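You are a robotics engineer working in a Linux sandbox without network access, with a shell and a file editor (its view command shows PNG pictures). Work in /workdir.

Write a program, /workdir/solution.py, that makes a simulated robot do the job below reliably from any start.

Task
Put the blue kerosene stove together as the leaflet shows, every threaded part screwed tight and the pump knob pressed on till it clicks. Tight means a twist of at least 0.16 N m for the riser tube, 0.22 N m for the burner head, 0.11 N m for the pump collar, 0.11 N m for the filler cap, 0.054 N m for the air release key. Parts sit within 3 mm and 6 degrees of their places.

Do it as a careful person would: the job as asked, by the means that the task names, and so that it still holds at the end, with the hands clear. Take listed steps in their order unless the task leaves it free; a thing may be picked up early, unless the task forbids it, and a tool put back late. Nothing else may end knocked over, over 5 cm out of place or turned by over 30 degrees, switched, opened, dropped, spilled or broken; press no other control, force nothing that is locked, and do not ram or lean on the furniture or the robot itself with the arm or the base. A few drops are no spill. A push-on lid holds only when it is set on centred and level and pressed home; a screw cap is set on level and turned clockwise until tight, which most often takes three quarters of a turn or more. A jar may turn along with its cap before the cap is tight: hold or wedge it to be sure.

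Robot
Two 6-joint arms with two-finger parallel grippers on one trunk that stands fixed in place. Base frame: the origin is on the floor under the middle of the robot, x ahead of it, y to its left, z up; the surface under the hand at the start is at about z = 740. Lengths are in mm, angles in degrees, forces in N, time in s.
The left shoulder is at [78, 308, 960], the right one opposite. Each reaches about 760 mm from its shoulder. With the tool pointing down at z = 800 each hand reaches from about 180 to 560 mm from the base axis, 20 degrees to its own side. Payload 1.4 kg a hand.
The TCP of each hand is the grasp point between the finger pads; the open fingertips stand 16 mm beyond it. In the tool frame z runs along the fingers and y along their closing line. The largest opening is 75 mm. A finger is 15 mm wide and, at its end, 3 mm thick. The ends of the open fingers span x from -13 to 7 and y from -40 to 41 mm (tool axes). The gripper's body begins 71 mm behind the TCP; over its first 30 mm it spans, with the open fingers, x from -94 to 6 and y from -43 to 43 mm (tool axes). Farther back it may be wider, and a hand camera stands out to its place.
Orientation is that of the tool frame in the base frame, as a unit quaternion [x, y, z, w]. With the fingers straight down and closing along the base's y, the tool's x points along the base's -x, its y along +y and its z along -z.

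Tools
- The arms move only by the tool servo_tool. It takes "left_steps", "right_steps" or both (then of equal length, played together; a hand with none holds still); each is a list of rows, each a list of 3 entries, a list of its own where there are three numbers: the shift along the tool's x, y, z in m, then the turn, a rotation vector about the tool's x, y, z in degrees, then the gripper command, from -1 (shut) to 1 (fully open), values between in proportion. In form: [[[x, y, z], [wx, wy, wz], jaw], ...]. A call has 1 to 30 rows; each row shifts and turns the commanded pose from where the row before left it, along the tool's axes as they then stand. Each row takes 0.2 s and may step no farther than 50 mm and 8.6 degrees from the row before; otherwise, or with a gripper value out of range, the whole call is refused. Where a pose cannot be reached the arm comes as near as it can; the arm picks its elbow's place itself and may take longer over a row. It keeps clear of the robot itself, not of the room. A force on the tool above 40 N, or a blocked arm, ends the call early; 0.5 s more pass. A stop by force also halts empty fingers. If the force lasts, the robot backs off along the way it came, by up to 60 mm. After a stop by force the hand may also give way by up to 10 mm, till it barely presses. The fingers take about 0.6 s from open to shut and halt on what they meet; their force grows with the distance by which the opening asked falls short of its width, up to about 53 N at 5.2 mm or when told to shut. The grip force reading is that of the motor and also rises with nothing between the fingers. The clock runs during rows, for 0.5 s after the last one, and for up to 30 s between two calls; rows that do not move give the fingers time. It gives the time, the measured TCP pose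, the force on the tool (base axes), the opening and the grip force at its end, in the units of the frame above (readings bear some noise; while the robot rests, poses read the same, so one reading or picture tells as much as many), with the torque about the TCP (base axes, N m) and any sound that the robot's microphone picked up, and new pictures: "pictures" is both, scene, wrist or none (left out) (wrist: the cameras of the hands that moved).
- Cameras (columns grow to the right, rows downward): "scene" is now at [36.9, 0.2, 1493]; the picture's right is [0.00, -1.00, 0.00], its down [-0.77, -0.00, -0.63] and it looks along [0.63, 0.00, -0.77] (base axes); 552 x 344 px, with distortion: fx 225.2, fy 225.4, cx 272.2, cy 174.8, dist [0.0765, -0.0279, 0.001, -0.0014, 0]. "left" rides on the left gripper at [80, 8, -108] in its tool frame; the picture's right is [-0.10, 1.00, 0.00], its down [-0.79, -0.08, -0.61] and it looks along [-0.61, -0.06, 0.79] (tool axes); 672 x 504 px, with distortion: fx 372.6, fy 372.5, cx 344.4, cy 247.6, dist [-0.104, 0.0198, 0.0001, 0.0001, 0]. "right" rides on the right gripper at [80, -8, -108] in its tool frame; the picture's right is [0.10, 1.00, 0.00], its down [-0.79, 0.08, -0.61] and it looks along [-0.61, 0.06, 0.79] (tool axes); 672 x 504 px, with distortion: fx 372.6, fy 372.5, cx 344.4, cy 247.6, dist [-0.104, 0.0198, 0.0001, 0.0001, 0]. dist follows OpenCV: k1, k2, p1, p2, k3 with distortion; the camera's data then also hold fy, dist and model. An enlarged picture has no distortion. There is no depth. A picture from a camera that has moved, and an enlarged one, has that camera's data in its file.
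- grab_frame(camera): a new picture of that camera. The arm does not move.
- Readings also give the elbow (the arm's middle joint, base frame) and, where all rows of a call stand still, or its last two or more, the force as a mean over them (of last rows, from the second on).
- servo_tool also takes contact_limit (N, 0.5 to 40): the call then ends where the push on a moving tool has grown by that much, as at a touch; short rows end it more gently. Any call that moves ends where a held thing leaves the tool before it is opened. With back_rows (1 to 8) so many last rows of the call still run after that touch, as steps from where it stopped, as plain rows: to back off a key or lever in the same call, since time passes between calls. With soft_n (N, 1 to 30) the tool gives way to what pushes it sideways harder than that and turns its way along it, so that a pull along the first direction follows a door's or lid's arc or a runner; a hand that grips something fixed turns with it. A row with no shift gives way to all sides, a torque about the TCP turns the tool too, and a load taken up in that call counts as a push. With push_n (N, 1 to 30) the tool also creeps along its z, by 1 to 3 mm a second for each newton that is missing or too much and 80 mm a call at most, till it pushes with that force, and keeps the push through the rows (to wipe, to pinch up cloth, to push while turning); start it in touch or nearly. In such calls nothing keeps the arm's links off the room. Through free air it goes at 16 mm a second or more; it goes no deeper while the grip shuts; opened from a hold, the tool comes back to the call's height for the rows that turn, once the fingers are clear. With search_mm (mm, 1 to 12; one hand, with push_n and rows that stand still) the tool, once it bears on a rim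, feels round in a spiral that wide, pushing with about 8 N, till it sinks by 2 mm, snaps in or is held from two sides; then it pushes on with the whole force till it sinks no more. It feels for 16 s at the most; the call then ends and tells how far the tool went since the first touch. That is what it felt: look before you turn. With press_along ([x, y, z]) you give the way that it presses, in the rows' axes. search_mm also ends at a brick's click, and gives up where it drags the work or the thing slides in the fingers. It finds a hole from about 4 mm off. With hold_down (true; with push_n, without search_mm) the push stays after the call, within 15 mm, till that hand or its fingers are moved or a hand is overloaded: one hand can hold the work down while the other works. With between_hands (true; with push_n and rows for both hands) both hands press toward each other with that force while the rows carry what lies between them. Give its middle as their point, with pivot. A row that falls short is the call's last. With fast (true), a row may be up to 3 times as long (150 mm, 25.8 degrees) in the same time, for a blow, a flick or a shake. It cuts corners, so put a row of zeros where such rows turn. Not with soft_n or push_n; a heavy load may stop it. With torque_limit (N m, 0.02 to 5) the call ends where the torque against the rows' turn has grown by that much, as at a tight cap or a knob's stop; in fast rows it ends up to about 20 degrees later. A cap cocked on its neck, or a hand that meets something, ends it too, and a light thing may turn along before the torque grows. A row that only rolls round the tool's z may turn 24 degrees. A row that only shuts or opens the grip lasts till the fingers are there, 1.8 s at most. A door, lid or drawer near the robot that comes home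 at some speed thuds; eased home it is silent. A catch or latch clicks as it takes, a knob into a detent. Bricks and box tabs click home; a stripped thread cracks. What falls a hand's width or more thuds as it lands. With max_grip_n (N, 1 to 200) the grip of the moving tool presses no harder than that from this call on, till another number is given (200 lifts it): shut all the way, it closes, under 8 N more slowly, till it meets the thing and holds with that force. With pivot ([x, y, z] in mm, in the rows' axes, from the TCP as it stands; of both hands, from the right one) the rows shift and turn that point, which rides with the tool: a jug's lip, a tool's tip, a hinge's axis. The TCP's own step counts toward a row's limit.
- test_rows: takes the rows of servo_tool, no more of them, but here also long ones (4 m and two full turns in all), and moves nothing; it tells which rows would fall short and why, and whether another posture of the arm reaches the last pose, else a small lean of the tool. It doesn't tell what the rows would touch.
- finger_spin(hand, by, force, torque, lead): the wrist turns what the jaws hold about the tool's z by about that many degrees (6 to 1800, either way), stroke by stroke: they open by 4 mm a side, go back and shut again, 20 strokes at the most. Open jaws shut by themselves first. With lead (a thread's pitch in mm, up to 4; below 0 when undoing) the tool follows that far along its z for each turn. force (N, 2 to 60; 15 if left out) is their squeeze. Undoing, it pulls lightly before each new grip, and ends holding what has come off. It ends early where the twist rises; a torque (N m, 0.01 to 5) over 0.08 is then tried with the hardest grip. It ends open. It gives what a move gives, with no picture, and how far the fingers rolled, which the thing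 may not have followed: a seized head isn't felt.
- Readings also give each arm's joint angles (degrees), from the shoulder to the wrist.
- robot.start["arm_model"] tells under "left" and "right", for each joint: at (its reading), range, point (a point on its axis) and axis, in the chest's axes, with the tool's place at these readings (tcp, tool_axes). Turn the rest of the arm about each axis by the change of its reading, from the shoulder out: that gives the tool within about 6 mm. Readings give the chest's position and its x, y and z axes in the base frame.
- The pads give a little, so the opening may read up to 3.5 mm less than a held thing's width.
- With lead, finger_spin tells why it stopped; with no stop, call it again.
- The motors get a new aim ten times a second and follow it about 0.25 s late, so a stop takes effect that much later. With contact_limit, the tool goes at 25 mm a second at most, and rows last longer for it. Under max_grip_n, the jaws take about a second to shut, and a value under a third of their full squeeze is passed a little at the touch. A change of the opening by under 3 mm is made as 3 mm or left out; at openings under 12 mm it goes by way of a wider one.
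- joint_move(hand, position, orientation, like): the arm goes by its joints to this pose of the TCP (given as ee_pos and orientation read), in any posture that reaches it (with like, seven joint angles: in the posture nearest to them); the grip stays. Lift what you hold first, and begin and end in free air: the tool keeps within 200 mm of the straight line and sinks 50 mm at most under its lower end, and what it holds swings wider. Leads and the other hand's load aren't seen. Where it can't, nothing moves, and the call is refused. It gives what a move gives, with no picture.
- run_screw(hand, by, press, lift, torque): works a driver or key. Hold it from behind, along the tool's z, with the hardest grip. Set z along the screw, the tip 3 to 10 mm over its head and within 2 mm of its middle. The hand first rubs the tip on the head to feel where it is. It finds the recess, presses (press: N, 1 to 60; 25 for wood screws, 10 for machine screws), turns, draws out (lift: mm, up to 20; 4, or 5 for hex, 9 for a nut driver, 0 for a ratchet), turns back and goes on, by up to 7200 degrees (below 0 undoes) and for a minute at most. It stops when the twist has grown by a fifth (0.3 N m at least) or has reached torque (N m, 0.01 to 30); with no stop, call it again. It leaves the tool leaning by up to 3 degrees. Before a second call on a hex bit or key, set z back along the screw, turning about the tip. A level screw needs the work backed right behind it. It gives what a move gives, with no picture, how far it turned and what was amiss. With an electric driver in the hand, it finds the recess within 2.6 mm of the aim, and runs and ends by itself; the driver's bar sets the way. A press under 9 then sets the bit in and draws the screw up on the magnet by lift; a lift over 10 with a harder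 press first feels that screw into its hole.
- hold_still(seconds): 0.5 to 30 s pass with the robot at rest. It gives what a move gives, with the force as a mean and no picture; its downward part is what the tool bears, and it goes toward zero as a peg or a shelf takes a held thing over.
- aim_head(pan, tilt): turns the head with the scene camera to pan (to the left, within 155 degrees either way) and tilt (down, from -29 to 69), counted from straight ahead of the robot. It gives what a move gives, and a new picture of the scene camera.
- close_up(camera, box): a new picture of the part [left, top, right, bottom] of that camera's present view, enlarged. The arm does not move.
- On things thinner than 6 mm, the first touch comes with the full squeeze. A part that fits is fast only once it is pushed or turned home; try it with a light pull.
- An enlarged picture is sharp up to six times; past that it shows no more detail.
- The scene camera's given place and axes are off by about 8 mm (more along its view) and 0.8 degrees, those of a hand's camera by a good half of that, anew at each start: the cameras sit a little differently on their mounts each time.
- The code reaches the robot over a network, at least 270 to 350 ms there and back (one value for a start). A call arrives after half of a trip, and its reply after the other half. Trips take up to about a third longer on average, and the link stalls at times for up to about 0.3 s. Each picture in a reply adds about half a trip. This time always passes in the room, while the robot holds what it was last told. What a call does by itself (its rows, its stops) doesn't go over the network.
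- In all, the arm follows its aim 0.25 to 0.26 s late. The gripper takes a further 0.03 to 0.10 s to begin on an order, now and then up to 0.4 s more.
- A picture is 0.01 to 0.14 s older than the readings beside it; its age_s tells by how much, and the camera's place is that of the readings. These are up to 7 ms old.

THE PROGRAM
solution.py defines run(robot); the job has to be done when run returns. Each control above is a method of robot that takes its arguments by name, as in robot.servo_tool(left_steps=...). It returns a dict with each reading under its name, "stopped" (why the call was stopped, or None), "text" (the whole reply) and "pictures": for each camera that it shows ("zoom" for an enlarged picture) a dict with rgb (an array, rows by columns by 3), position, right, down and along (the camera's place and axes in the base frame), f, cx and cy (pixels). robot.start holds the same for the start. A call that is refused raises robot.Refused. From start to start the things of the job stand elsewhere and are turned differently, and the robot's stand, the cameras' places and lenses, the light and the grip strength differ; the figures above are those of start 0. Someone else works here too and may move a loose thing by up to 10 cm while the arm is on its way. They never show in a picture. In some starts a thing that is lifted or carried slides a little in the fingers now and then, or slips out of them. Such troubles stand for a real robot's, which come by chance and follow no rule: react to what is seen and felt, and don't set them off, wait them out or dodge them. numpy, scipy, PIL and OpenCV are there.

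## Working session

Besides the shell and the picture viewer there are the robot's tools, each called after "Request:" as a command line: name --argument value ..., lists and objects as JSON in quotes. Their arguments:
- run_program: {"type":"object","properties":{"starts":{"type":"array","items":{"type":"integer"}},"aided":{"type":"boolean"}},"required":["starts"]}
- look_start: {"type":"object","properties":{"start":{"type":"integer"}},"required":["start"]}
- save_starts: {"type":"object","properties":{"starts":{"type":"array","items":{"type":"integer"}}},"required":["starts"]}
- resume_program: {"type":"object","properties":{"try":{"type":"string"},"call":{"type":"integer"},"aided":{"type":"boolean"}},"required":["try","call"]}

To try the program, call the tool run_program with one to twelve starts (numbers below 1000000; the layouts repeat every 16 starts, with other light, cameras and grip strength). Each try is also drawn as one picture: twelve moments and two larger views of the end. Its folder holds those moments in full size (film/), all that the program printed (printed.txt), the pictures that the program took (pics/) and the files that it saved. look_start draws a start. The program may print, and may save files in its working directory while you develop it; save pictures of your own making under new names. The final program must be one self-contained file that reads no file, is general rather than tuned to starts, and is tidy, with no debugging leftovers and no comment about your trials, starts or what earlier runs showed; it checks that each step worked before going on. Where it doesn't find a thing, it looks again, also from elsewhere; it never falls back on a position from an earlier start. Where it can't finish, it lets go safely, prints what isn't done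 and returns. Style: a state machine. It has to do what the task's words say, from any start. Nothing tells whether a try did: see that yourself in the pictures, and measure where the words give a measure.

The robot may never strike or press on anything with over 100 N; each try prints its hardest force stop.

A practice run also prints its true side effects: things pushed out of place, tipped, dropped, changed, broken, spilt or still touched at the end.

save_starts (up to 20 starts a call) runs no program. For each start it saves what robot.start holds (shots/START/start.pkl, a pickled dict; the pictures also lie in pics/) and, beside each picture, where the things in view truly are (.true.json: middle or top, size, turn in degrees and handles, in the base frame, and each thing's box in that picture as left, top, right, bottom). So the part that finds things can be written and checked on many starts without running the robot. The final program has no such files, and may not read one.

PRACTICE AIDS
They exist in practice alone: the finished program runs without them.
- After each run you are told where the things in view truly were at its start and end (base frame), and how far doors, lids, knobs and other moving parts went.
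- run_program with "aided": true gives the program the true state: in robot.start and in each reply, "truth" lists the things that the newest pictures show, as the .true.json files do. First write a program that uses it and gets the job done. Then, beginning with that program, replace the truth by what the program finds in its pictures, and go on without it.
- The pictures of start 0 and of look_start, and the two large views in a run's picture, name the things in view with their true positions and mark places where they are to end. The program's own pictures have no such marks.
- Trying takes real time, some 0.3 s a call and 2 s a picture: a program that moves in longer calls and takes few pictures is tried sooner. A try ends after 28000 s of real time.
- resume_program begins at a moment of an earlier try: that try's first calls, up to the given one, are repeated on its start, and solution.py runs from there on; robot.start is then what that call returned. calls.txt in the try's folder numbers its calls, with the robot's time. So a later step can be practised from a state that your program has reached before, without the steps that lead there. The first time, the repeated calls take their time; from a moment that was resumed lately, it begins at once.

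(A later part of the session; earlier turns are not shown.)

View /workdir/v/a.png

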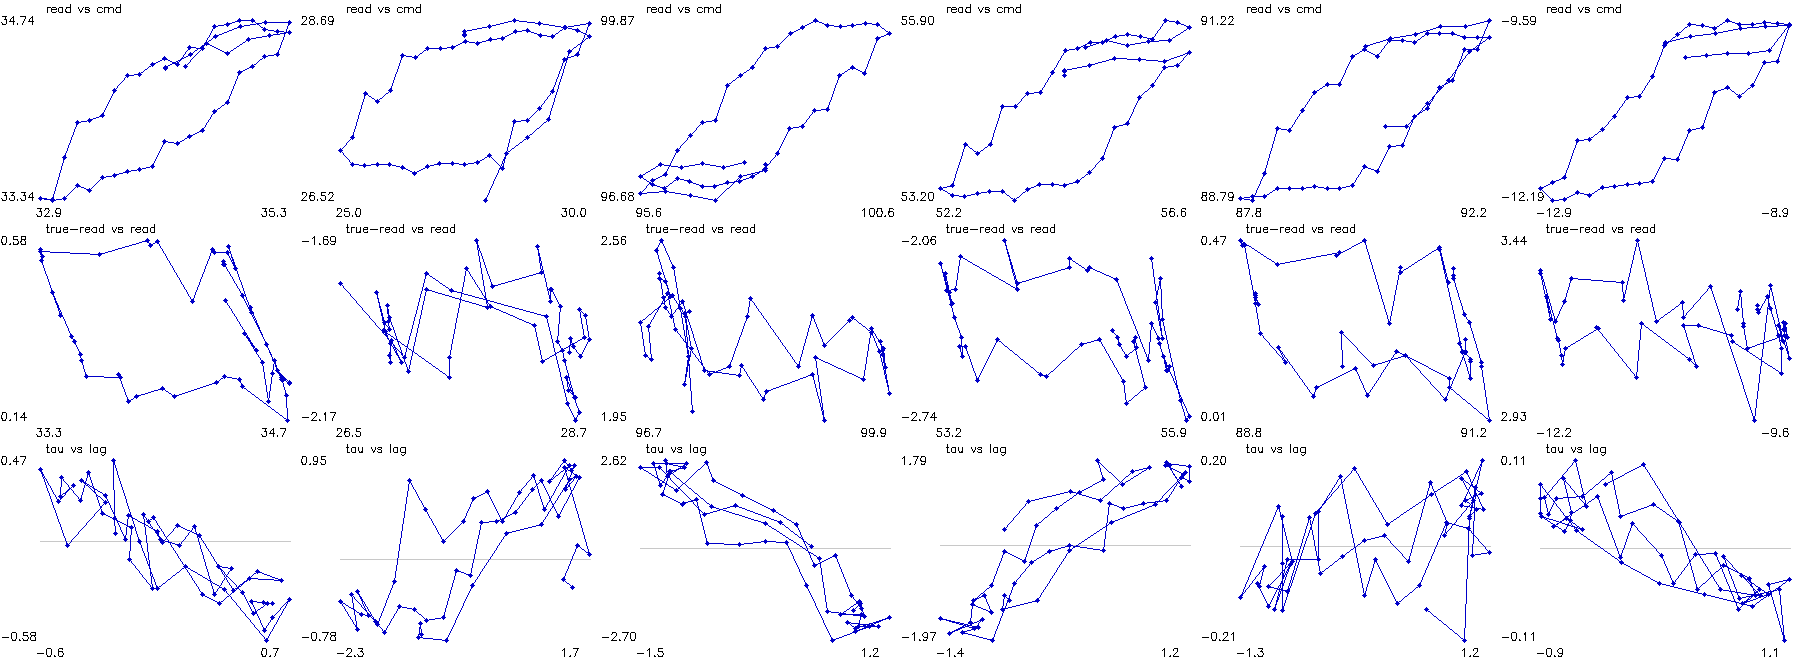

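```bash
cd /workdir && ls && wc -l src/*.py *.py && cat src/a_geom.py src/b_vision.py src/c_models.py
```

```text
__pycache__
an1.py
an2.py
an3.py
devlog.py
dv.py
exp.py
fit_finger.py
fit_tank.py
lib0.py
mont.py
pics
runs
shots
solution.py
src
start0
t1.py
t2.py
v
   89 src/a_geom.py
  277 src/b_vision.py
   43 src/c_models.py
   16 an1.py
   40 an2.py
    8 an3.py
   43 devlog.py
   37 dv.py
   32 exp.py
   49 fit_finger.py
   89 fit_tank.py
   75 lib0.py
   13 mont.py
   25 solution.py
   16 t1.py
   12 t2.py
  864 total
import math

import cv2
import numpy as np
from scipy.spatial.transform import Rotation


# ---------------------------------------------------------------------------
# Rigid-body helpers (millimetres; degrees unless a name says otherwise)
# ---------------------------------------------------------------------------

UP = np.array([0.0, 0.0, 1.0])
TOOL_DOWN = np.diag([-1.0, 1.0, -1.0])


def vec(*values):
    return np.array(values, float)


def norm(v):
    return float(np.linalg.norm(v))


def unit(v):
    return v / (np.linalg.norm(v, axis=-1, keepdims=True) + 1e-12)


def wrap(angle, period=360.0):
    return (angle + period / 2) % period - period / 2


def heading(v):
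    return math.degrees(math.atan2(v[1], v[0]))


def toward(angle):
    return vec(math.cos(math.radians(angle)), math.sin(math.radians(angle)), 0)


def turn(rotation_vector):
    return cv2.Rodrigues(np.radians(np.asarray(rotation_vector, float)))[0]


def turn_of(matrix):
    return np.degrees(Rotation.from_matrix(matrix).as_rotvec())


def pose(position=(0, 0, 0), rotation=None):
    matrix = np.eye(4)
    matrix[:3, 3] = position
    if rotation is not None:
        matrix[:3, :3] = rotation
    return matrix


def flat_pose(position, yaw=0.0):
    return pose(position, turn([0, 0, yaw]))


def inverse(frame):
    return pose(-frame[:3, :3].T @ frame[:3, 3], frame[:3, :3].T)


def apply(frame, points):
    return np.asarray(points, float) @ frame[:3, :3].T + frame[:3, 3]


def shifted(frame, offset):
    return pose(frame[:3, 3] + offset, frame[:3, :3])


def nudged(frame, twist, centre=None):
    """The frame moved by twist (shift, rotation vector), turning about centre."""
    centre = frame[:3, 3] if centre is None else centre
    rotation = turn(twist[3:])
    return pose(centre + twist[:3] + rotation @ (frame[:3, 3] - centre), rotation @ frame[:3, :3])


def twist_between(start, end):
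    return np.r_[end[:3, 3] - start[:3, 3], turn_of(end[:3, :3] @ start[:3, :3].T)]


def lean_of(frame):
    return math.degrees(math.acos(np.clip(frame[2, 2], -1, 1)))


def tool_axes(yaw, pitch=0.0, roll=0.0):
    """Fingers down, looking along yaw, then tipped forward by pitch and rolled."""
    return turn([0, 0, yaw]) @ turn([0, -pitch, 0]) @ TOOL_DOWN @ turn([0, 0, roll])
from a_geom import *


# ---------------------------------------------------------------------------
# Pictures, solid models, and fitting the edges of a model to a picture
# ---------------------------------------------------------------------------

NOTHING, WOOD, BLUE, BRASS, STEEL, BLACK, RED, GREY, HOLE, DARK_WOOD = range(10)
HUES = unit(np.array([[1, 1, 1], [150, 110, 76], [50, 90, 165], [190, 150, 50], [150, 156, 165], [1, 1, 1],
                      [170, 38, 40], [1, 1, 1], [1, 1, 1], [75, 52, 42]], float))
SHADES = np.array([0, 1, 1, 1, 1, 0.25, 1, 0.45, 0.1, 0.45])


class View:
    """A picture with its lens; frame is the camera's pose (x right, y down, z along)."""

    def __init__(self, picture):
        self.rgb = picture['rgb']
        self.height, self.width = self.rgb.shape[:2]
        self.focal = vec(picture['f'], picture.get('fy', picture['f']))
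        self.centre = vec(picture['cx'] - 0.5, picture['cy'] - 0.5)
        self.lens = np.array(picture.get('dist', np.zeros(5)), float)
        axes = np.c_[picture['right'], picture['down'], picture['along']]
        self.told = pose(picture['position'], Rotation.from_matrix(axes).as_matrix())
        self.frame = self.told
        self.smooth = cv2.GaussianBlur(self.rgb.astype(np.float32), (0, 0), 0.8)

    @property
    def eye(self):
        return self.frame[:3, 3]

    def project(self, points):
        local = (np.asarray(points, float) - self.eye) @ self.frame[:3, :3]
        depth = np.maximum(local[..., 2], 1.0)
        x, y = local[..., 0] / depth, local[..., 1] / depth
        k1, k2, p1, p2, _ = self.lens
        r2 = np.minimum(x * x + y * y, 2.6)
        gain = 1 + k1 * r2 + k2 * r2 * r2
        bent = np.stack([x * gain + 2 * p1 * x * y + p2 * (r2 + 2 * x * x),
                         y * gain + 2 * p2 * x * y + p1 * (r2 + 2 * y * y)], -1)
        return bent * self.focal + self.centre

    def rays(self, pixels):
        flat = ((np.asarray(pixels, float) - self.centre) / self.focal).reshape(-1, 1, 2)
        if self.lens.any():
            flat = cv2.undistortPoints(flat, np.eye(3), self.lens)
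        flat = flat.reshape(-1, 2)
        return unit(np.c_[flat, np.ones(len(flat))]) @ self.frame[:3, :3].T

    def on_level(self, pixels, height):
        rays = self.rays(pixels)
        return self.eye + rays * ((height - self.eye[2]) / np.minimum(rays[:, 2], -1e-3))[:, None]

    def holds(self, pixels, border=0):
        return ((pixels >= border) & (pixels <= vec(self.width, self.height) - 1 - border)).all(-1)

    def colours(self, pixels):
        grid = np.asarray(pixels, np.float32).reshape(len(pixels), -1, 2)
        found = cv2.remap(self.smooth, grid, None, cv2.INTER_LINEAR, borderMode=cv2.BORDER_REPLICATE)
        return found.reshape(np.shape(pixels)[:-1] + (3,))


def spread(length, step):
    count = max(int(length / step), 1)
    return (np.arange(count) + 0.5) / count


class Lathe:
    """A turned shape about an upright axis. The profile (r, z) runs from the bottom outward, up and inward."""

    def __init__(self, profile, material, at=(0, 0, 0), rims=None):
        self.profile, self.material, self.at = np.array(profile, float), material, vec(*at)
        self.rims = range(len(profile)) if rims is None else rims
        low, high = self.profile[:, 1].min(), self.profile[:, 1].max()
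        self.middle = self.at + UP * (low + high) / 2
        self.reach = math.hypot(self.profile[:, 0].max(), (high - low) / 2)

    def edges(self, eye, step):
        """Points and directions of the rims and of the outline seen from eye."""
        eye = eye - self.at
        points, tangents = [np.zeros((0, 3))], [np.zeros((0, 3))]
        for r, z in self.profile[list(self.rims)]:
            if r > 0:
                angle = 2 * np.pi * spread(max(2 * np.pi * r, 16 * step), step)
                points.append(np.c_[r * np.cos(angle), r * np.sin(angle), np.full(len(angle), z)])
                tangents.append(np.c_[-np.sin(angle), np.cos(angle), 0 * angle])
        for (r0, z0), (r1, z1) in zip(self.profile, self.profile[1:]):
            if z1 - z0 < 1.5:
                continue
            cosine = (r0 + (r1 - r0) * (eye[2] - z0) / (z1 - z0)) / max(math.hypot(*eye[:2]), 1e-6)
            for side in (-1, 1) if abs(cosine) < 1 else ():
                outward = toward(heading(eye) + side * math.degrees(math.acos(cosine)))
                start, run = outward * r0 + UP * z0, outward * (r1 - r0) + UP * (z1 - z0)
                along = spread(norm(run), step)
                points.append(start + along[:, None] * run)
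                tangents.append(np.tile(unit(run), (len(along), 1)))
        return np.concatenate(points) + self.at, np.concatenate(tangents)

    def depth(self, eye, rays):
        eye = eye - self.at
        square, mixed, start = (rays[:, :2] ** 2).sum(1), rays[:, :2] @ eye[:2], eye[:2] @ eye[:2]
        nearest = np.full(len(rays), np.inf)
        for (r0, z0), (r1, z1) in zip(self.profile, self.profile[1:]):
            if abs(z1 - z0) < 1e-6:
                t = (z0 - eye[2]) / rays[:, 2]
                r2 = start + 2 * mixed * t + square * t * t
                trials = [(t, (r2 >= min(r0, r1) ** 2) & (r2 <= max(r0, r1) ** 2))]
            else:
                slope = (r1 - r0) / (z1 - z0)
                base, growth = r0 + slope * (eye[2] - z0), slope * rays[:, 2]
                a, b = square - growth ** 2, mixed - base * growth
                root = np.sqrt(b * b - a * (start - base ** 2))
                trials = [(t, abs(eye[2] + t * rays[:, 2] - (z0 + z1) / 2) <= abs(z1 - z0) / 2)
                          for t in ((-b - root) / a, (-b + root) / a)]
            for t, hit in trials:
                nearest = np.where(hit & (t > 0) & (t < nearest), t, nearest)
        return nearest


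class Loft:
    """A convex shape with flat faces between two rings of corners, anticlockwise seen from the top."""

    def __init__(self, bottom, top, material, uprights=True):
        self.bottom, self.top = np.array(bottom, float), np.array(top, float)
        self.material, self.uprights = material, uprights
        sides = unit(np.cross(np.roll(self.top, -1, 0) - self.top, self.top - self.bottom))
        axis = unit(np.cross(self.top, np.roll(self.top, -1, 0)).sum(0))
        self.normals = np.vstack([sides, axis, -axis])
        self.offsets = np.r_[(sides * self.top).sum(1), self.top[0] @ axis, -self.bottom[0] @ axis]
        corners = np.vstack([self.bottom, self.top])
        self.middle = corners.mean(0)
        self.reach = np.linalg.norm(corners - self.middle, axis=1).max()

    def edges(self, eye, step):
        lines = [(ring[i - 1], ring[i]) for ring in (self.bottom, self.top) for i in range(len(ring))]
        lines += list(zip(self.bottom, self.top)) if self.uprights else []
        points, tangents = [], []
        for start, end in lines:
            along = spread(norm(end - start), step)
            points.append(start + along[:, None] * (end - start))
            tangents.append(np.tile(unit(end - start), (len(along), 1)))
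        return np.concatenate(points), np.concatenate(tangents)

    def depth(self, eye, rays):
        closing = rays @ self.normals.T
        t = (self.offsets - self.normals @ eye) / closing
        enter, leave = np.where(closing < 0, t, 0).max(1), np.where(closing >= 0, t, np.inf).min(1)
        return np.where(enter < leave, enter, np.inf)


def rectangle(x, y, z):
    return [(x[0], y[0], z), (x[1], y[0], z), (x[1], y[1], z), (x[0], y[1], z)]


def prism(outline, low, high, material, frame=np.eye(4), uprights=True):
    rings = (apply(frame, [(x, y, z) for x, y, *_ in outline]) for z in (low, high))
    return Loft(*rings, material, uprights)


def block(x, y, z, material, frame=np.eye(4)):
    return prism(rectangle(x, y, 0), z[0], z[1], material, frame)


def cast(scene, eye, rays, table):
    """Depth and material of what the rays meet first; scene is a list of (shapes, frame)."""
    with np.errstate(all='ignore'):
        depth = np.where(rays[:, 2] < 0, (table - eye[2]) / rays[:, 2], np.inf)
        material = np.where(np.isfinite(depth), WOOD, NOTHING)
        for shapes, frame in scene:
            local_eye, local_rays = apply(inverse(frame), eye), rays @ frame[:3, :3]
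            for shape in shapes:
                gap = shape.middle - local_eye
                near = np.flatnonzero(gap @ gap - (local_rays @ gap) ** 2 <= shape.reach ** 2)
                if len(near):
                    found = shape.depth(local_eye, local_rays[near])
                    closer = found < depth[near]
                    depth[near[closer]], material[near[closer]] = found[closer], shape.material
    return depth, material


class Edges:
    """The visible edge points of a body in one view, with how strongly the picture shows an edge beside each."""

    def __init__(self, view, shapes, frame, others, table, span, spacing=5.0):
        self.view = view
        eye = apply(inverse(frame), view.eye)
        parts = [s.edges(eye, max(spacing * norm(s.middle - eye) / view.focal[0], 0.3)) for s in shapes]
        local, tangents = (np.concatenate(column) for column in zip(*parts))
        points, tangents = apply(frame, local), tangents @ frame[:3, :3].T
        pixels = view.project(points)
        index = np.flatnonzero(view.holds(pixels, 3) & ((points - view.eye) @ view.frame[:3, 2] > 20))
        scene = [(shapes, frame)] + others
        sight = points[index] - view.eye
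        depth, _ = cast(scene, view.eye, unit(sight), table - 0.5)
        self.index = index = index[depth > np.linalg.norm(sight, axis=1) - 0.5]
        self.local, self.pixels = local[index], pixels[index]
        along = unit(view.project(points[index] + 0.2 * tangents[index]) - self.pixels)
        self.normals = np.c_[-along[:, 1], along[:, 0]]
        self.offsets = np.arange(-span, span + 0.01, 0.5 if span <= 8 else 1.0)
        self.strength = np.zeros((len(index), len(self.offsets)))
        self.outline = np.zeros(len(index), bool)
        if len(index):
            before, after = (cast(scene, view.eye, view.rays(self.pixels + side * self.normals), table)[1]
                             for side in (-1.5, 1.5))
            self.measure(along, before, after)

    def measure(self, along, before, after):
        line = self.pixels[:, None] + self.offsets[:, None] * self.normals[:, None]
        colours = sum(self.view.colours(line + shift * along[:, None]) for shift in (-1.5, 0, 1.5)) / 3
        light = np.linalg.norm(colours, axis=2) + 25
        step = self.offsets[1] - self.offsets[0]
        change = np.linalg.norm(np.gradient(colours, step, axis=1), axis=2) / light.mean(1, keepdims=True)
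        hue_change = np.gradient(colours / light[..., None], step, axis=1)
        expected = HUES[after] - HUES[before]
        contrast = np.linalg.norm(expected, axis=1)
        by_hue = np.maximum((hue_change * unit(expected)[:, None]).sum(2), 0) / np.maximum(contrast, 0.2)[:, None]
        shading = np.log((SHADES[after] + 0.01) / (SHADES[before] + 0.01)) * (before != NOTHING) * (after != NOTHING)
        brightening = np.gradient(np.log(light), step, axis=1)
        by_shade = np.maximum(brightening * np.sign(shading)[:, None], 0) * (abs(shading) > 0.7)[:, None]
        self.outline = (contrast > 0.1) & (before != NOTHING) & (after != NOTHING) | (abs(shading) > 0.7)
        told_apart = np.sqrt(change * (by_hue * (contrast > 0.1)[:, None] + 0.5 * by_shade))
        self.strength = np.where(self.outline[:, None], told_apart, 0.5 * change) * self.view.holds(line, 1)

    def shift(self, frame):
        """How far the points of the body at frame have moved across their edges, in pixels."""
        return ((self.view.project(apply(frame, self.local)) - self.pixels) * self.normals).sum(1)

    def targets(self, shift, blur):
        """Where each edge lies in the picture, looking about blur pixels around shift, and the trust in it."""
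        window = np.exp(-0.5 * ((self.offsets - shift[:, None]) / blur) ** 2)
        peak = (self.strength * window).argmax(1)
        near = np.exp(-0.5 * ((self.offsets - self.offsets[peak, None]) / 1.5) ** 2) * self.strength ** 3 + 1e-15
        target = (near * self.offsets).sum(1) / near.sum(1)
        height = self.strength[np.arange(len(peak)), peak]
        return target, height ** 2 / (height ** 2 + 0.04 ** 2) * np.exp(-0.5 * ((target - shift) / blur) ** 2)


class Fit:
    """Result of fitting a body: its frame, how well each freedom is known, and the share of its outline seen."""

    def __init__(self, frame, centre, information, support, count):
        self.frame, self.centre, self.information = frame, centre, information
        self.support, self.count = support, count


def fit_body(views, shapes, frame, doubt, reach, table, others=lambda view, frame: [], centre=None):
    """Move a body till its edges lie on those in the views.

    doubt holds the spread of the six freedoms about the first guess, reach is how far off it may be (mm).
    """
    first = frame
    centre = frame[:3, 3] if centre is None else centre
    prior = np.diag(1 / np.maximum(np.array(doubt, float), 1e-3) ** 2) if np.ndim(doubt) == 1 else np.linalg.inv(doubt)
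    scales = [view.focal[0] / norm(centre - view.eye) for view in views]
    steps = [nudged(np.eye(4), 0.01 * axis, centre) for axis in np.eye(6)]
    while True:
        last = reach * max(scales) < 5
        blurs = [max(reach * scale * 0.6, 2.0) for scale in scales]
        sets = [Edges(view, shapes, frame, others(view, frame), table, min(2.2 * blur + 1, 70), 5 if last else 7)
                for view, blur in zip(views, blurs)]
        for narrowing in (1.0, 0.85, 0.7, 0.6, 0.6):
            information, pull, seen, count = np.zeros((6, 6)), np.zeros(6), 0.0, 0
            for edges, blur in zip(sets, blurs):
                if not len(edges.pixels):
                    continue
                shift = edges.shift(frame)
                target, trust = edges.targets(shift, blur * narrowing)
                slopes = np.array([edges.shift(step @ frame) - shift for step in steps]).T / 0.01
                weight = trust * np.where(edges.outline, 1.0, 0.4) / (blur * narrowing) ** 2
                information += slopes.T @ (slopes * weight[:, None])
                pull += slopes.T @ (weight * (target - shift))
                seen, count = seen + trust[edges.outline].sum(), count + edges.outline.sum()
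            gone = twist_between(pose(centre), frame @ inverse(first) @ pose(centre))
            frame = nudged(frame, np.linalg.solve(information + prior, pull - prior @ gone), centre)
        if last:
            return Fit(frame, centre, information, seen / max(count, 1), count)
        reach *= 0.4
from b_vision import *


def finger_shapes(width):
    shapes = []
    for side in (1, -1):
        rings = [rectangle(x, sorted(side * (width / 2 + y) for y in across), z)
                 for z, x, across in ((15.5, (-7, 5.6), (0, 2.8)), (-2.7, (-21.6, 3.4), (0.1, 6.6)),
                                      (-45, (-58.8, 6.2), (2.5, 20.3)))]
        shapes += [Loft(rings[1], rings[0], GREY), Loft(rings[2], rings[1], GREY)]
    return shapes


def gripper_shapes(width):
    bases = [Loft(rectangle((-94, 7), sorted((side * (width / 2 + 2), side * (width / 2 + 28))), -62),
                  rectangle((-59, 7), sorted((side * (width / 2 + 2), side * (width / 2 + 21))), -45), GREY)
             for side in (1, -1)]
    return finger_shapes(width) + bases + [block((-94, 8), (-width / 2 - 30, width / 2 + 30), (-110, -58), GREY)]


DRUM = vec(164.3, 0, 0)
NECK = vec(164.3, -30.2, 118.0)
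BARREL = vec(164.3, 30.2, 122.0)
SOCKETS = [flat_pose(77.6 * toward(angle) + UP * 43.2, angle) for angle in (60, 180, 300)]


def tank_shapes():
    corner = math.degrees(math.acos((94 - 66.3) / DRUM[0]))
    outline = [94 * toward(a) for a in np.linspace(corner, 360 - corner, 50)]
    outline += [DRUM + 66.3 * toward(a) for a in np.linspace(-corner, corner, 34)]
    pipe = [3.95 * toward(a) for a in np.arange(22.5, 360, 45)]
    shapes = [prism(outline, 7, 9.4, BLUE, uprights=False),
              Lathe([(59.8, 9.4), (59.8, 103.4), (61.7, 103.4), (61.7, 104), (0, 104)], BLUE, DRUM, rims=[3]),
              Lathe([(13.6, 9.4), (13.6, 30.7), (2.8, 30.7), (2.8, 39), (0, 39)], BRASS, rims=[0, 1]),
              prism(pipe, 12.6, 105, BRASS, pose((0, 0, 20.6), turn([0, 90, 0]))),
              Lathe([(10.25, -14), (10.25, 0), (0, 0)], BRASS, NECK),
              Lathe([(7.5, 0), (7.5, 0.02), (0, 0.02)], GREY, NECK, rims=[1]),
              Lathe([(11.05, -18), (11.05, 0), (0, 0)], BRASS, BARREL),
              Lathe([(7.6, 0), (7.6, 0.02), (0, 0.02)], HOLE, BARREL, rims=[1])]
    for socket in SOCKETS:
        shapes += [block((-8.37, 8.37), (-7.39, 7.39), (-33.8, 0), BLUE, socket),
                   block((-4.84, 4.84), (-3.84, 3.84), (0, 0.02), HOLE, socket)]
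    return shapes
```

```bash
cd /workdir && cat lib0.py exp.py devlog.py dv.py mont.py
```

```text
import numpy as np, pickle
from scipy.spatial.transform import Rotation as Rot
np.set_printoptions(precision=2,suppress=True,linewidth=170)
J=[0,1,3,4,5,6]
def rotv(v): return Rot.from_rotvec(v).as_matrix()
def logr(R): return Rot.from_matrix(R).as_rotvec()
def pose(R,p):
    T=np.eye(4);T[:3,:3]=R;T[:3,3]=p;return T
def inv(T): return pose(T[:3,:3].T,-T[:3,:3].T@T[:3,3])
DOWN=np.diag([-1.,1,-1])
def ori(yaw,tilt=0,roll=0): return rotv([0,0,np.radians(yaw)])@rotv([0,-np.radians(tilt),0])@DOWN@rotv([0,0,np.radians(roll)])
class Kin:
    def __init__(s,start,h):
        m=start['arm_model'][h]; c=np.array(start['chest position'])
        s.at=np.array(m['at'])[J]; s.rng=np.array(m['range'])[J]
        s.p=np.array(m['point'])[J]+c; a=np.array(m['axis'])[J]; s.a=a/np.linalg.norm(a,axis=1)[:,None]
        s.E=pose(Rot.from_matrix(np.array(m['tool_axes']).T).as_matrix(),np.array(m['tcp'])+c)
    def fk(s,q,jac=False):
        R=np.eye(3);t=np.zeros(3);P=[];A=[]
        Rs=rotv(s.a*np.radians(q-s.at)[:,None])
        for i in range(6):
            P.append(R@s.p[i]+t);A.append(R@s.a[i])
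            t=t+R@(s.p[i]-Rs[i]@s.p[i]);R=R@Rs[i]
        T=pose(R,t)@s.E
        if not jac: return T
        P=np.array(P);A=np.array(A)
        return T,np.r_[np.cross(A,T[:3,3]-P).T,A.T]
    def ik(s,T,q):
        q=np.array(q,float)
        for _ in range(60):
            F,Jm=s.fk(q,True)
            e=np.r_[T[:3,3]-F[:3,3],logr(T[:3,:3]@F[:3,:3].T)*200]
            if np.abs(e).max()<1e-3: return q
            Jm=Jm.copy();Jm[3:]*=200
            d=np.degrees(np.linalg.solve(Jm.T@Jm+4*np.eye(6),Jm.T@e))
            q=np.clip(q+d*min(1,20/np.abs(d).max()),s.rng[:,0],s.rng[:,1]); q[2]=max(q[2],16)
        return None
def tcp(r,h): return pose(Rot.from_quat(r[h+'_orientation']).as_matrix(),r[h+'_ee_pos'])
class Hand:
    def __init__(s,robot,h,start=None):
        s.r=robot;s.h=h;s.k=Kin(start or robot.start,h);s.last=robot.start
        s.qc=s.q() if start else s.k.at.copy(); s.cmd=s.k.fk(s.qc); s.jaw=1
    def q(s,r=None):
        r=r or s.last
        q0=np.array(r[s.h+'_joint angles'])[J]
        q=s.k.ik(tcp(r,s.h),q0)
        return q0 if q is None else q
    def rows(s,Ts,jaw=None):
        rows=[]
        if jaw is not None: s.jaw=jaw
        for T in Ts:
            D=inv(s.cmd)@T; rows.append([list(D[:3,3]/1000),list(np.degrees(logr(D[:3,:3]))),s.jaw]); s.cmd=T
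        return rows
    def send(s,rows,**k):
        for i in range(0,len(rows),30):
            s.last=s.r.servo_tool(**{s.h+'_steps':rows[i:i+30]},**k)
            if s.last['stopped']: print('STOP',s.last['stopped'])
        q=s.k.ik(s.cmd,s.qc)
        if q is not None: s.qc=q
        return s.last
    def line(s,T,mm=30,deg=6):
        w=logr(s.cmd[:3,:3].T@T[:3,:3]);d=T[:3,3]-s.cmd[:3,3]
        n=int(max(np.linalg.norm(d)/mm,np.degrees(np.linalg.norm(w))/deg))+1
        return [pose(s.cmd[:3,:3]@rotv(w*f),s.cmd[:3,3]+d*f) for f in np.arange(1,n+1)/n]
    def go(s,T,jaw=None,mm=30,deg=6,hold=1,**k):
        return s.send(s.rows(s.line(T,mm,deg)+[T]*hold,jaw),**k)
    def goq(s,qs,jaw=None,**k):
        return s.send(s.rows([s.k.fk(q) for q in qs],jaw),**k)
def zoomat(robot,cam,pic,P,mag):
    d=np.array(P)-pic['position'];x=d@pic['right']/(d@pic['along']);y=d@pic['down']/(d@pic['along'])
    k=pic['dist'];r2=x*x+y*y;g=1+k[0]*r2+k[1]*r2*r2
    u=pic['cx']+pic['f']*x*g;v=pic['cy']+pic['f']*y*g
    H,W=pic['rgb'].shape[:2];w=W/mag/2;h=H/mag/2
    u=np.clip(u,w,W-w);v=np.clip(v,h,H-h)
    return robot.close_up(camera=cam,box=[int(u-w),int(v-h),int(u+w),int(v+h)])['pictures']['zoom']
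import sys; sys.path.insert(0,'/workdir'); sys.path.insert(0,'/workdir/src')
import lib0, time
from lib0 import Hand, Kin, tcp, zoomat
from c_models import *
from devlog import Log
np.set_printoptions(precision=2,suppress=True,linewidth=170)
TANK=tank_shapes()
def tank_truth(r):
    for t in r['truth']:
        if t['name']=='stove tank': return flat_pose(vec(*t['centre'][:2],740)-68.3*toward(t['yaw']),t['yaw'])
def truth(r,name):
    for t in r['truth']:
        if t['name']==name: return t
def mount_of(r,h):
    v=View(r['pictures'][h]); T=tcp(r,h); M=inverse(T)@v.told; v.frame=M
    f=fit_body([v],finger_shapes(r[h+'_grip_width']),np.eye(4),[4,4,4,.1,.1,.1],10,1e4*-1,centre=vec(0,0,0)) if 0 else None
    v.frame=v.told
    f=fit_body([v],finger_shapes(r[h+'_grip_width']),T,[4,4,4,.1,.1,.1],10,0)
    print(h,'mount',twist_between(T,f.frame),f.support)
    return inverse(f.frame)@v.told
def see_tank(H,T,guess=None,reach=25,pics=None):
    pics=pics or [H.r.grab_frame(camera=H.h)['pictures'][H.h]]
    tool=tcp(H.last,H.h) if guess is None else guess
    vs=[View(p) for p in pics]
    for v in vs: v.frame=tool@H.M
    G=gripper_shapes(H.last[H.h+'_grip_width'])
    f=fit_body(vs,TANK,T,[8,8,8,4,4,4],reach,740,lambda v,fr:[(G,tool)],centre=apply(T,[60,0,30]))
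    true=T@inverse(f.frame)@tool
    return true,f,pics[0]
def st(H):
    r=H.last;h=H.h
    return f"t{r['time_s']} p{r[h+'_ee_pos']} F{r.get(h+'_mean force',r[h+'_wrist_force'])} T{r[h+'_wrist_torque']} w{r[h+'_grip_width']} g{r[h+'_grip_force']} {r['stopped'] or ''}"
import pickle, os, cv2
class Log:
    """wraps robot; appends (name,args,reply without rgb) to log.pkl; own copies of the pictures in p/"""
    def __init__(s,robot):
        s._r=robot; s.start=robot.start; s.Refused=robot.Refused; s._f=open('log.pkl','ab'); s._n=0; s.calls=0
        os.makedirs('p',exist_ok=True); s._rec('start',{},robot.start)
    def _rec(s,name,k,r):
        d={a:b for a,b in r.items() if a!='pictures'}; d['pictures']={}
        for c,p in (r.get('pictures') or {}).items():
            s._n+=1; p['n']=s._n
            p['file']=os.path.abspath(f'p/{s._n:03d}_{k.get("camera",c)[0]}{"z" if c=="zoom" else ""}.png')
            cv2.imwrite(p['file'],p['rgb'][:,:,::-1],[cv2.IMWRITE_PNG_COMPRESSION,1])
            d['pictures'][c]={a:b for a,b in p.items() if a!='rgb'}
        d['call']=s.calls
        pickle.dump((name,k,d),s._f); s._f.flush()
    def note(s,tag,**k):
        pickle.dump(('note:'+tag,k,{'call':s.calls}),s._f); s._f.flush()
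    def __getattr__(s,name):
        f=getattr(s._r,name)
        def g(**k):
            s.calls+=1
            r=f(**k); s._rec(name,k,r); return r
        return g
def rundir(run):
    import glob
    return glob.glob(f'/workdir/runs/{int(run):03d}_*')[0]
def load(run):
    import glob, json
    d=rundir(run); out=[]
    with open(d+'/log.pkl','rb') as f:
        while True:
            try: e=pickle.load(f)
            except EOFError: break
            for c,p in e[2].get('pictures',{}).items():
                if 'file' not in p:
                    for j in glob.glob(f'{d}/pics/*_{c}.json'):
                        m=json.load(open(j))
                        if m['position']==list(p['position']) and m['cx']==p['cx'] and m['cy']==p['cy']: p['file']=j[:-4]+'png'
            out.append(e)
    return out
def rgb(p):
    if 'rgb' not in p: p['rgb']=cv2.imread(p['file'])[:,:,::-1].copy()
    return p
import sys; sys.path.insert(0,'/workdir/src'); sys.path.insert(0,'/workdir')
from b_vision import *
from devlog import load, rgb, rundir
from mont import mont
np.set_printoptions(precision=2,suppress=True,linewidth=170)
def views(run):
    out=[]
    for n,k,r in load(run):
        for c,p in r.get('pictures',{}).items():
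            v=View(rgb(p)); v.cam=k.get('camera',c); v.zoom=c=='zoom'; v.reply=r; v.file=p['file']; v.n=p['n']; out.append(v)
    return out
def draw(v,Es,s=1.0,frames=None,crop=None):
    im=cv2.resize(v.rgb[:,:,::-1],None,fx=s,fy=s,interpolation=cv2.INTER_CUBIC)
    for i,E in enumerate(Es):
        if not len(E.pixels): continue
        px=E.pixels if frames is None else v.project(apply(frames[i],E.local))
        sh=np.zeros(len(px)) if frames is None else E.shift(frames[i])
        t,w=E.targets(sh,1.5)
        for p,ww,o in zip(px,w,E.outline):
            cv2.circle(im,tuple(int(x) for x in((p+0.5)*s-0.5)*16),16 if s<2 else 20,((0,255,0) if o else (255,255,0)) if ww>0.3 else (255,0,255),-1,cv2.LINE_AA,4)
    if crop is not None:
        P=np.concatenate([E.pixels for E in Es]); a=np.maximum(P.min(0)-crop,0)*s; b=(P.max(0)+crop)*s
        im=im[int(a[1]):int(b[1]),int(a[0]):int(b[0])]
    return im
def plot(x,y,title='',c=None,size=(300,220),line=False):
    W,H=size; im=np.full((H,W,3),255,np.uint8); x=np.asarray(x,float); Y=np.asarray(y,float).reshape(len(x),-1)
    x0,x1,y0,y1=x.min(),x.max(),Y.min(),Y.max(); x1+=1e-9;y1+=1e-9
    f=lambda a,b:(int(40+(a-x0)/(x1-x0)*(W-50)),int(H-20-(b-y0)/(y1-y0)*(H-40)))
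    if y0<0<y1: cv2.line(im,f(x0,0),f(x1,0),(200,200,200))
    cols=[(200,0,0),(0,0,220),(0,150,0),(0,0,0),(180,0,180),(0,160,200)]
    for j in range(Y.shape[1]):
        for i in range(len(x)):
            col=cols[j] if c is None else cols[int(c[i]>0)]
            cv2.circle(im,f(x[i],Y[i,j]),2,col,-1)
            if line and i: cv2.line(im,f(x[i-1],Y[i-1,j]),f(x[i],Y[i,j]),col)
    for t,p in((title,(45,12)),(f'{y1:.2f}',(0,24)),(f'{y0:.2f}',(0,H-20)),(f'{x0:.1f}',(35,H-4)),(f'{x1:.1f}',(W-40,H-4))): cv2.putText(im,t,p,0,.38,(0,0,0))
    return im
import sys, cv2, numpy as np
def mont(files,out,cols=2,scale=1.0,label=True):
    ims=[cv2.imread(f) if isinstance(f,str) else f for f in files]
    ims=[cv2.resize(i,None,fx=scale,fy=scale,interpolation=cv2.INTER_CUBIC if scale>1 else cv2.INTER_AREA) if scale!=1 else i.copy() for i in ims]
    h=max(i.shape[0] for i in ims); w=max(i.shape[1] for i in ims)
    rows=(len(ims)+cols-1)//cols
    M=np.zeros((rows*h,cols*w,3),np.uint8)
    for k,i in enumerate(ims):
        if label and isinstance(files[k],str): cv2.putText(i,files[k].split('/')[-1][:-4],(2,12),0,0.4,(0,255,255),1)
        M[k//cols*h:k//cols*h+i.shape[0],k%cols*w:k%cols*w+i.shape[1]]=i
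    cv2.imwrite(out,M)
if __name__=='__main__':
    mont(sys.argv[4:],sys.argv[1],int(sys.argv[2]),float(sys.argv[3]))
```

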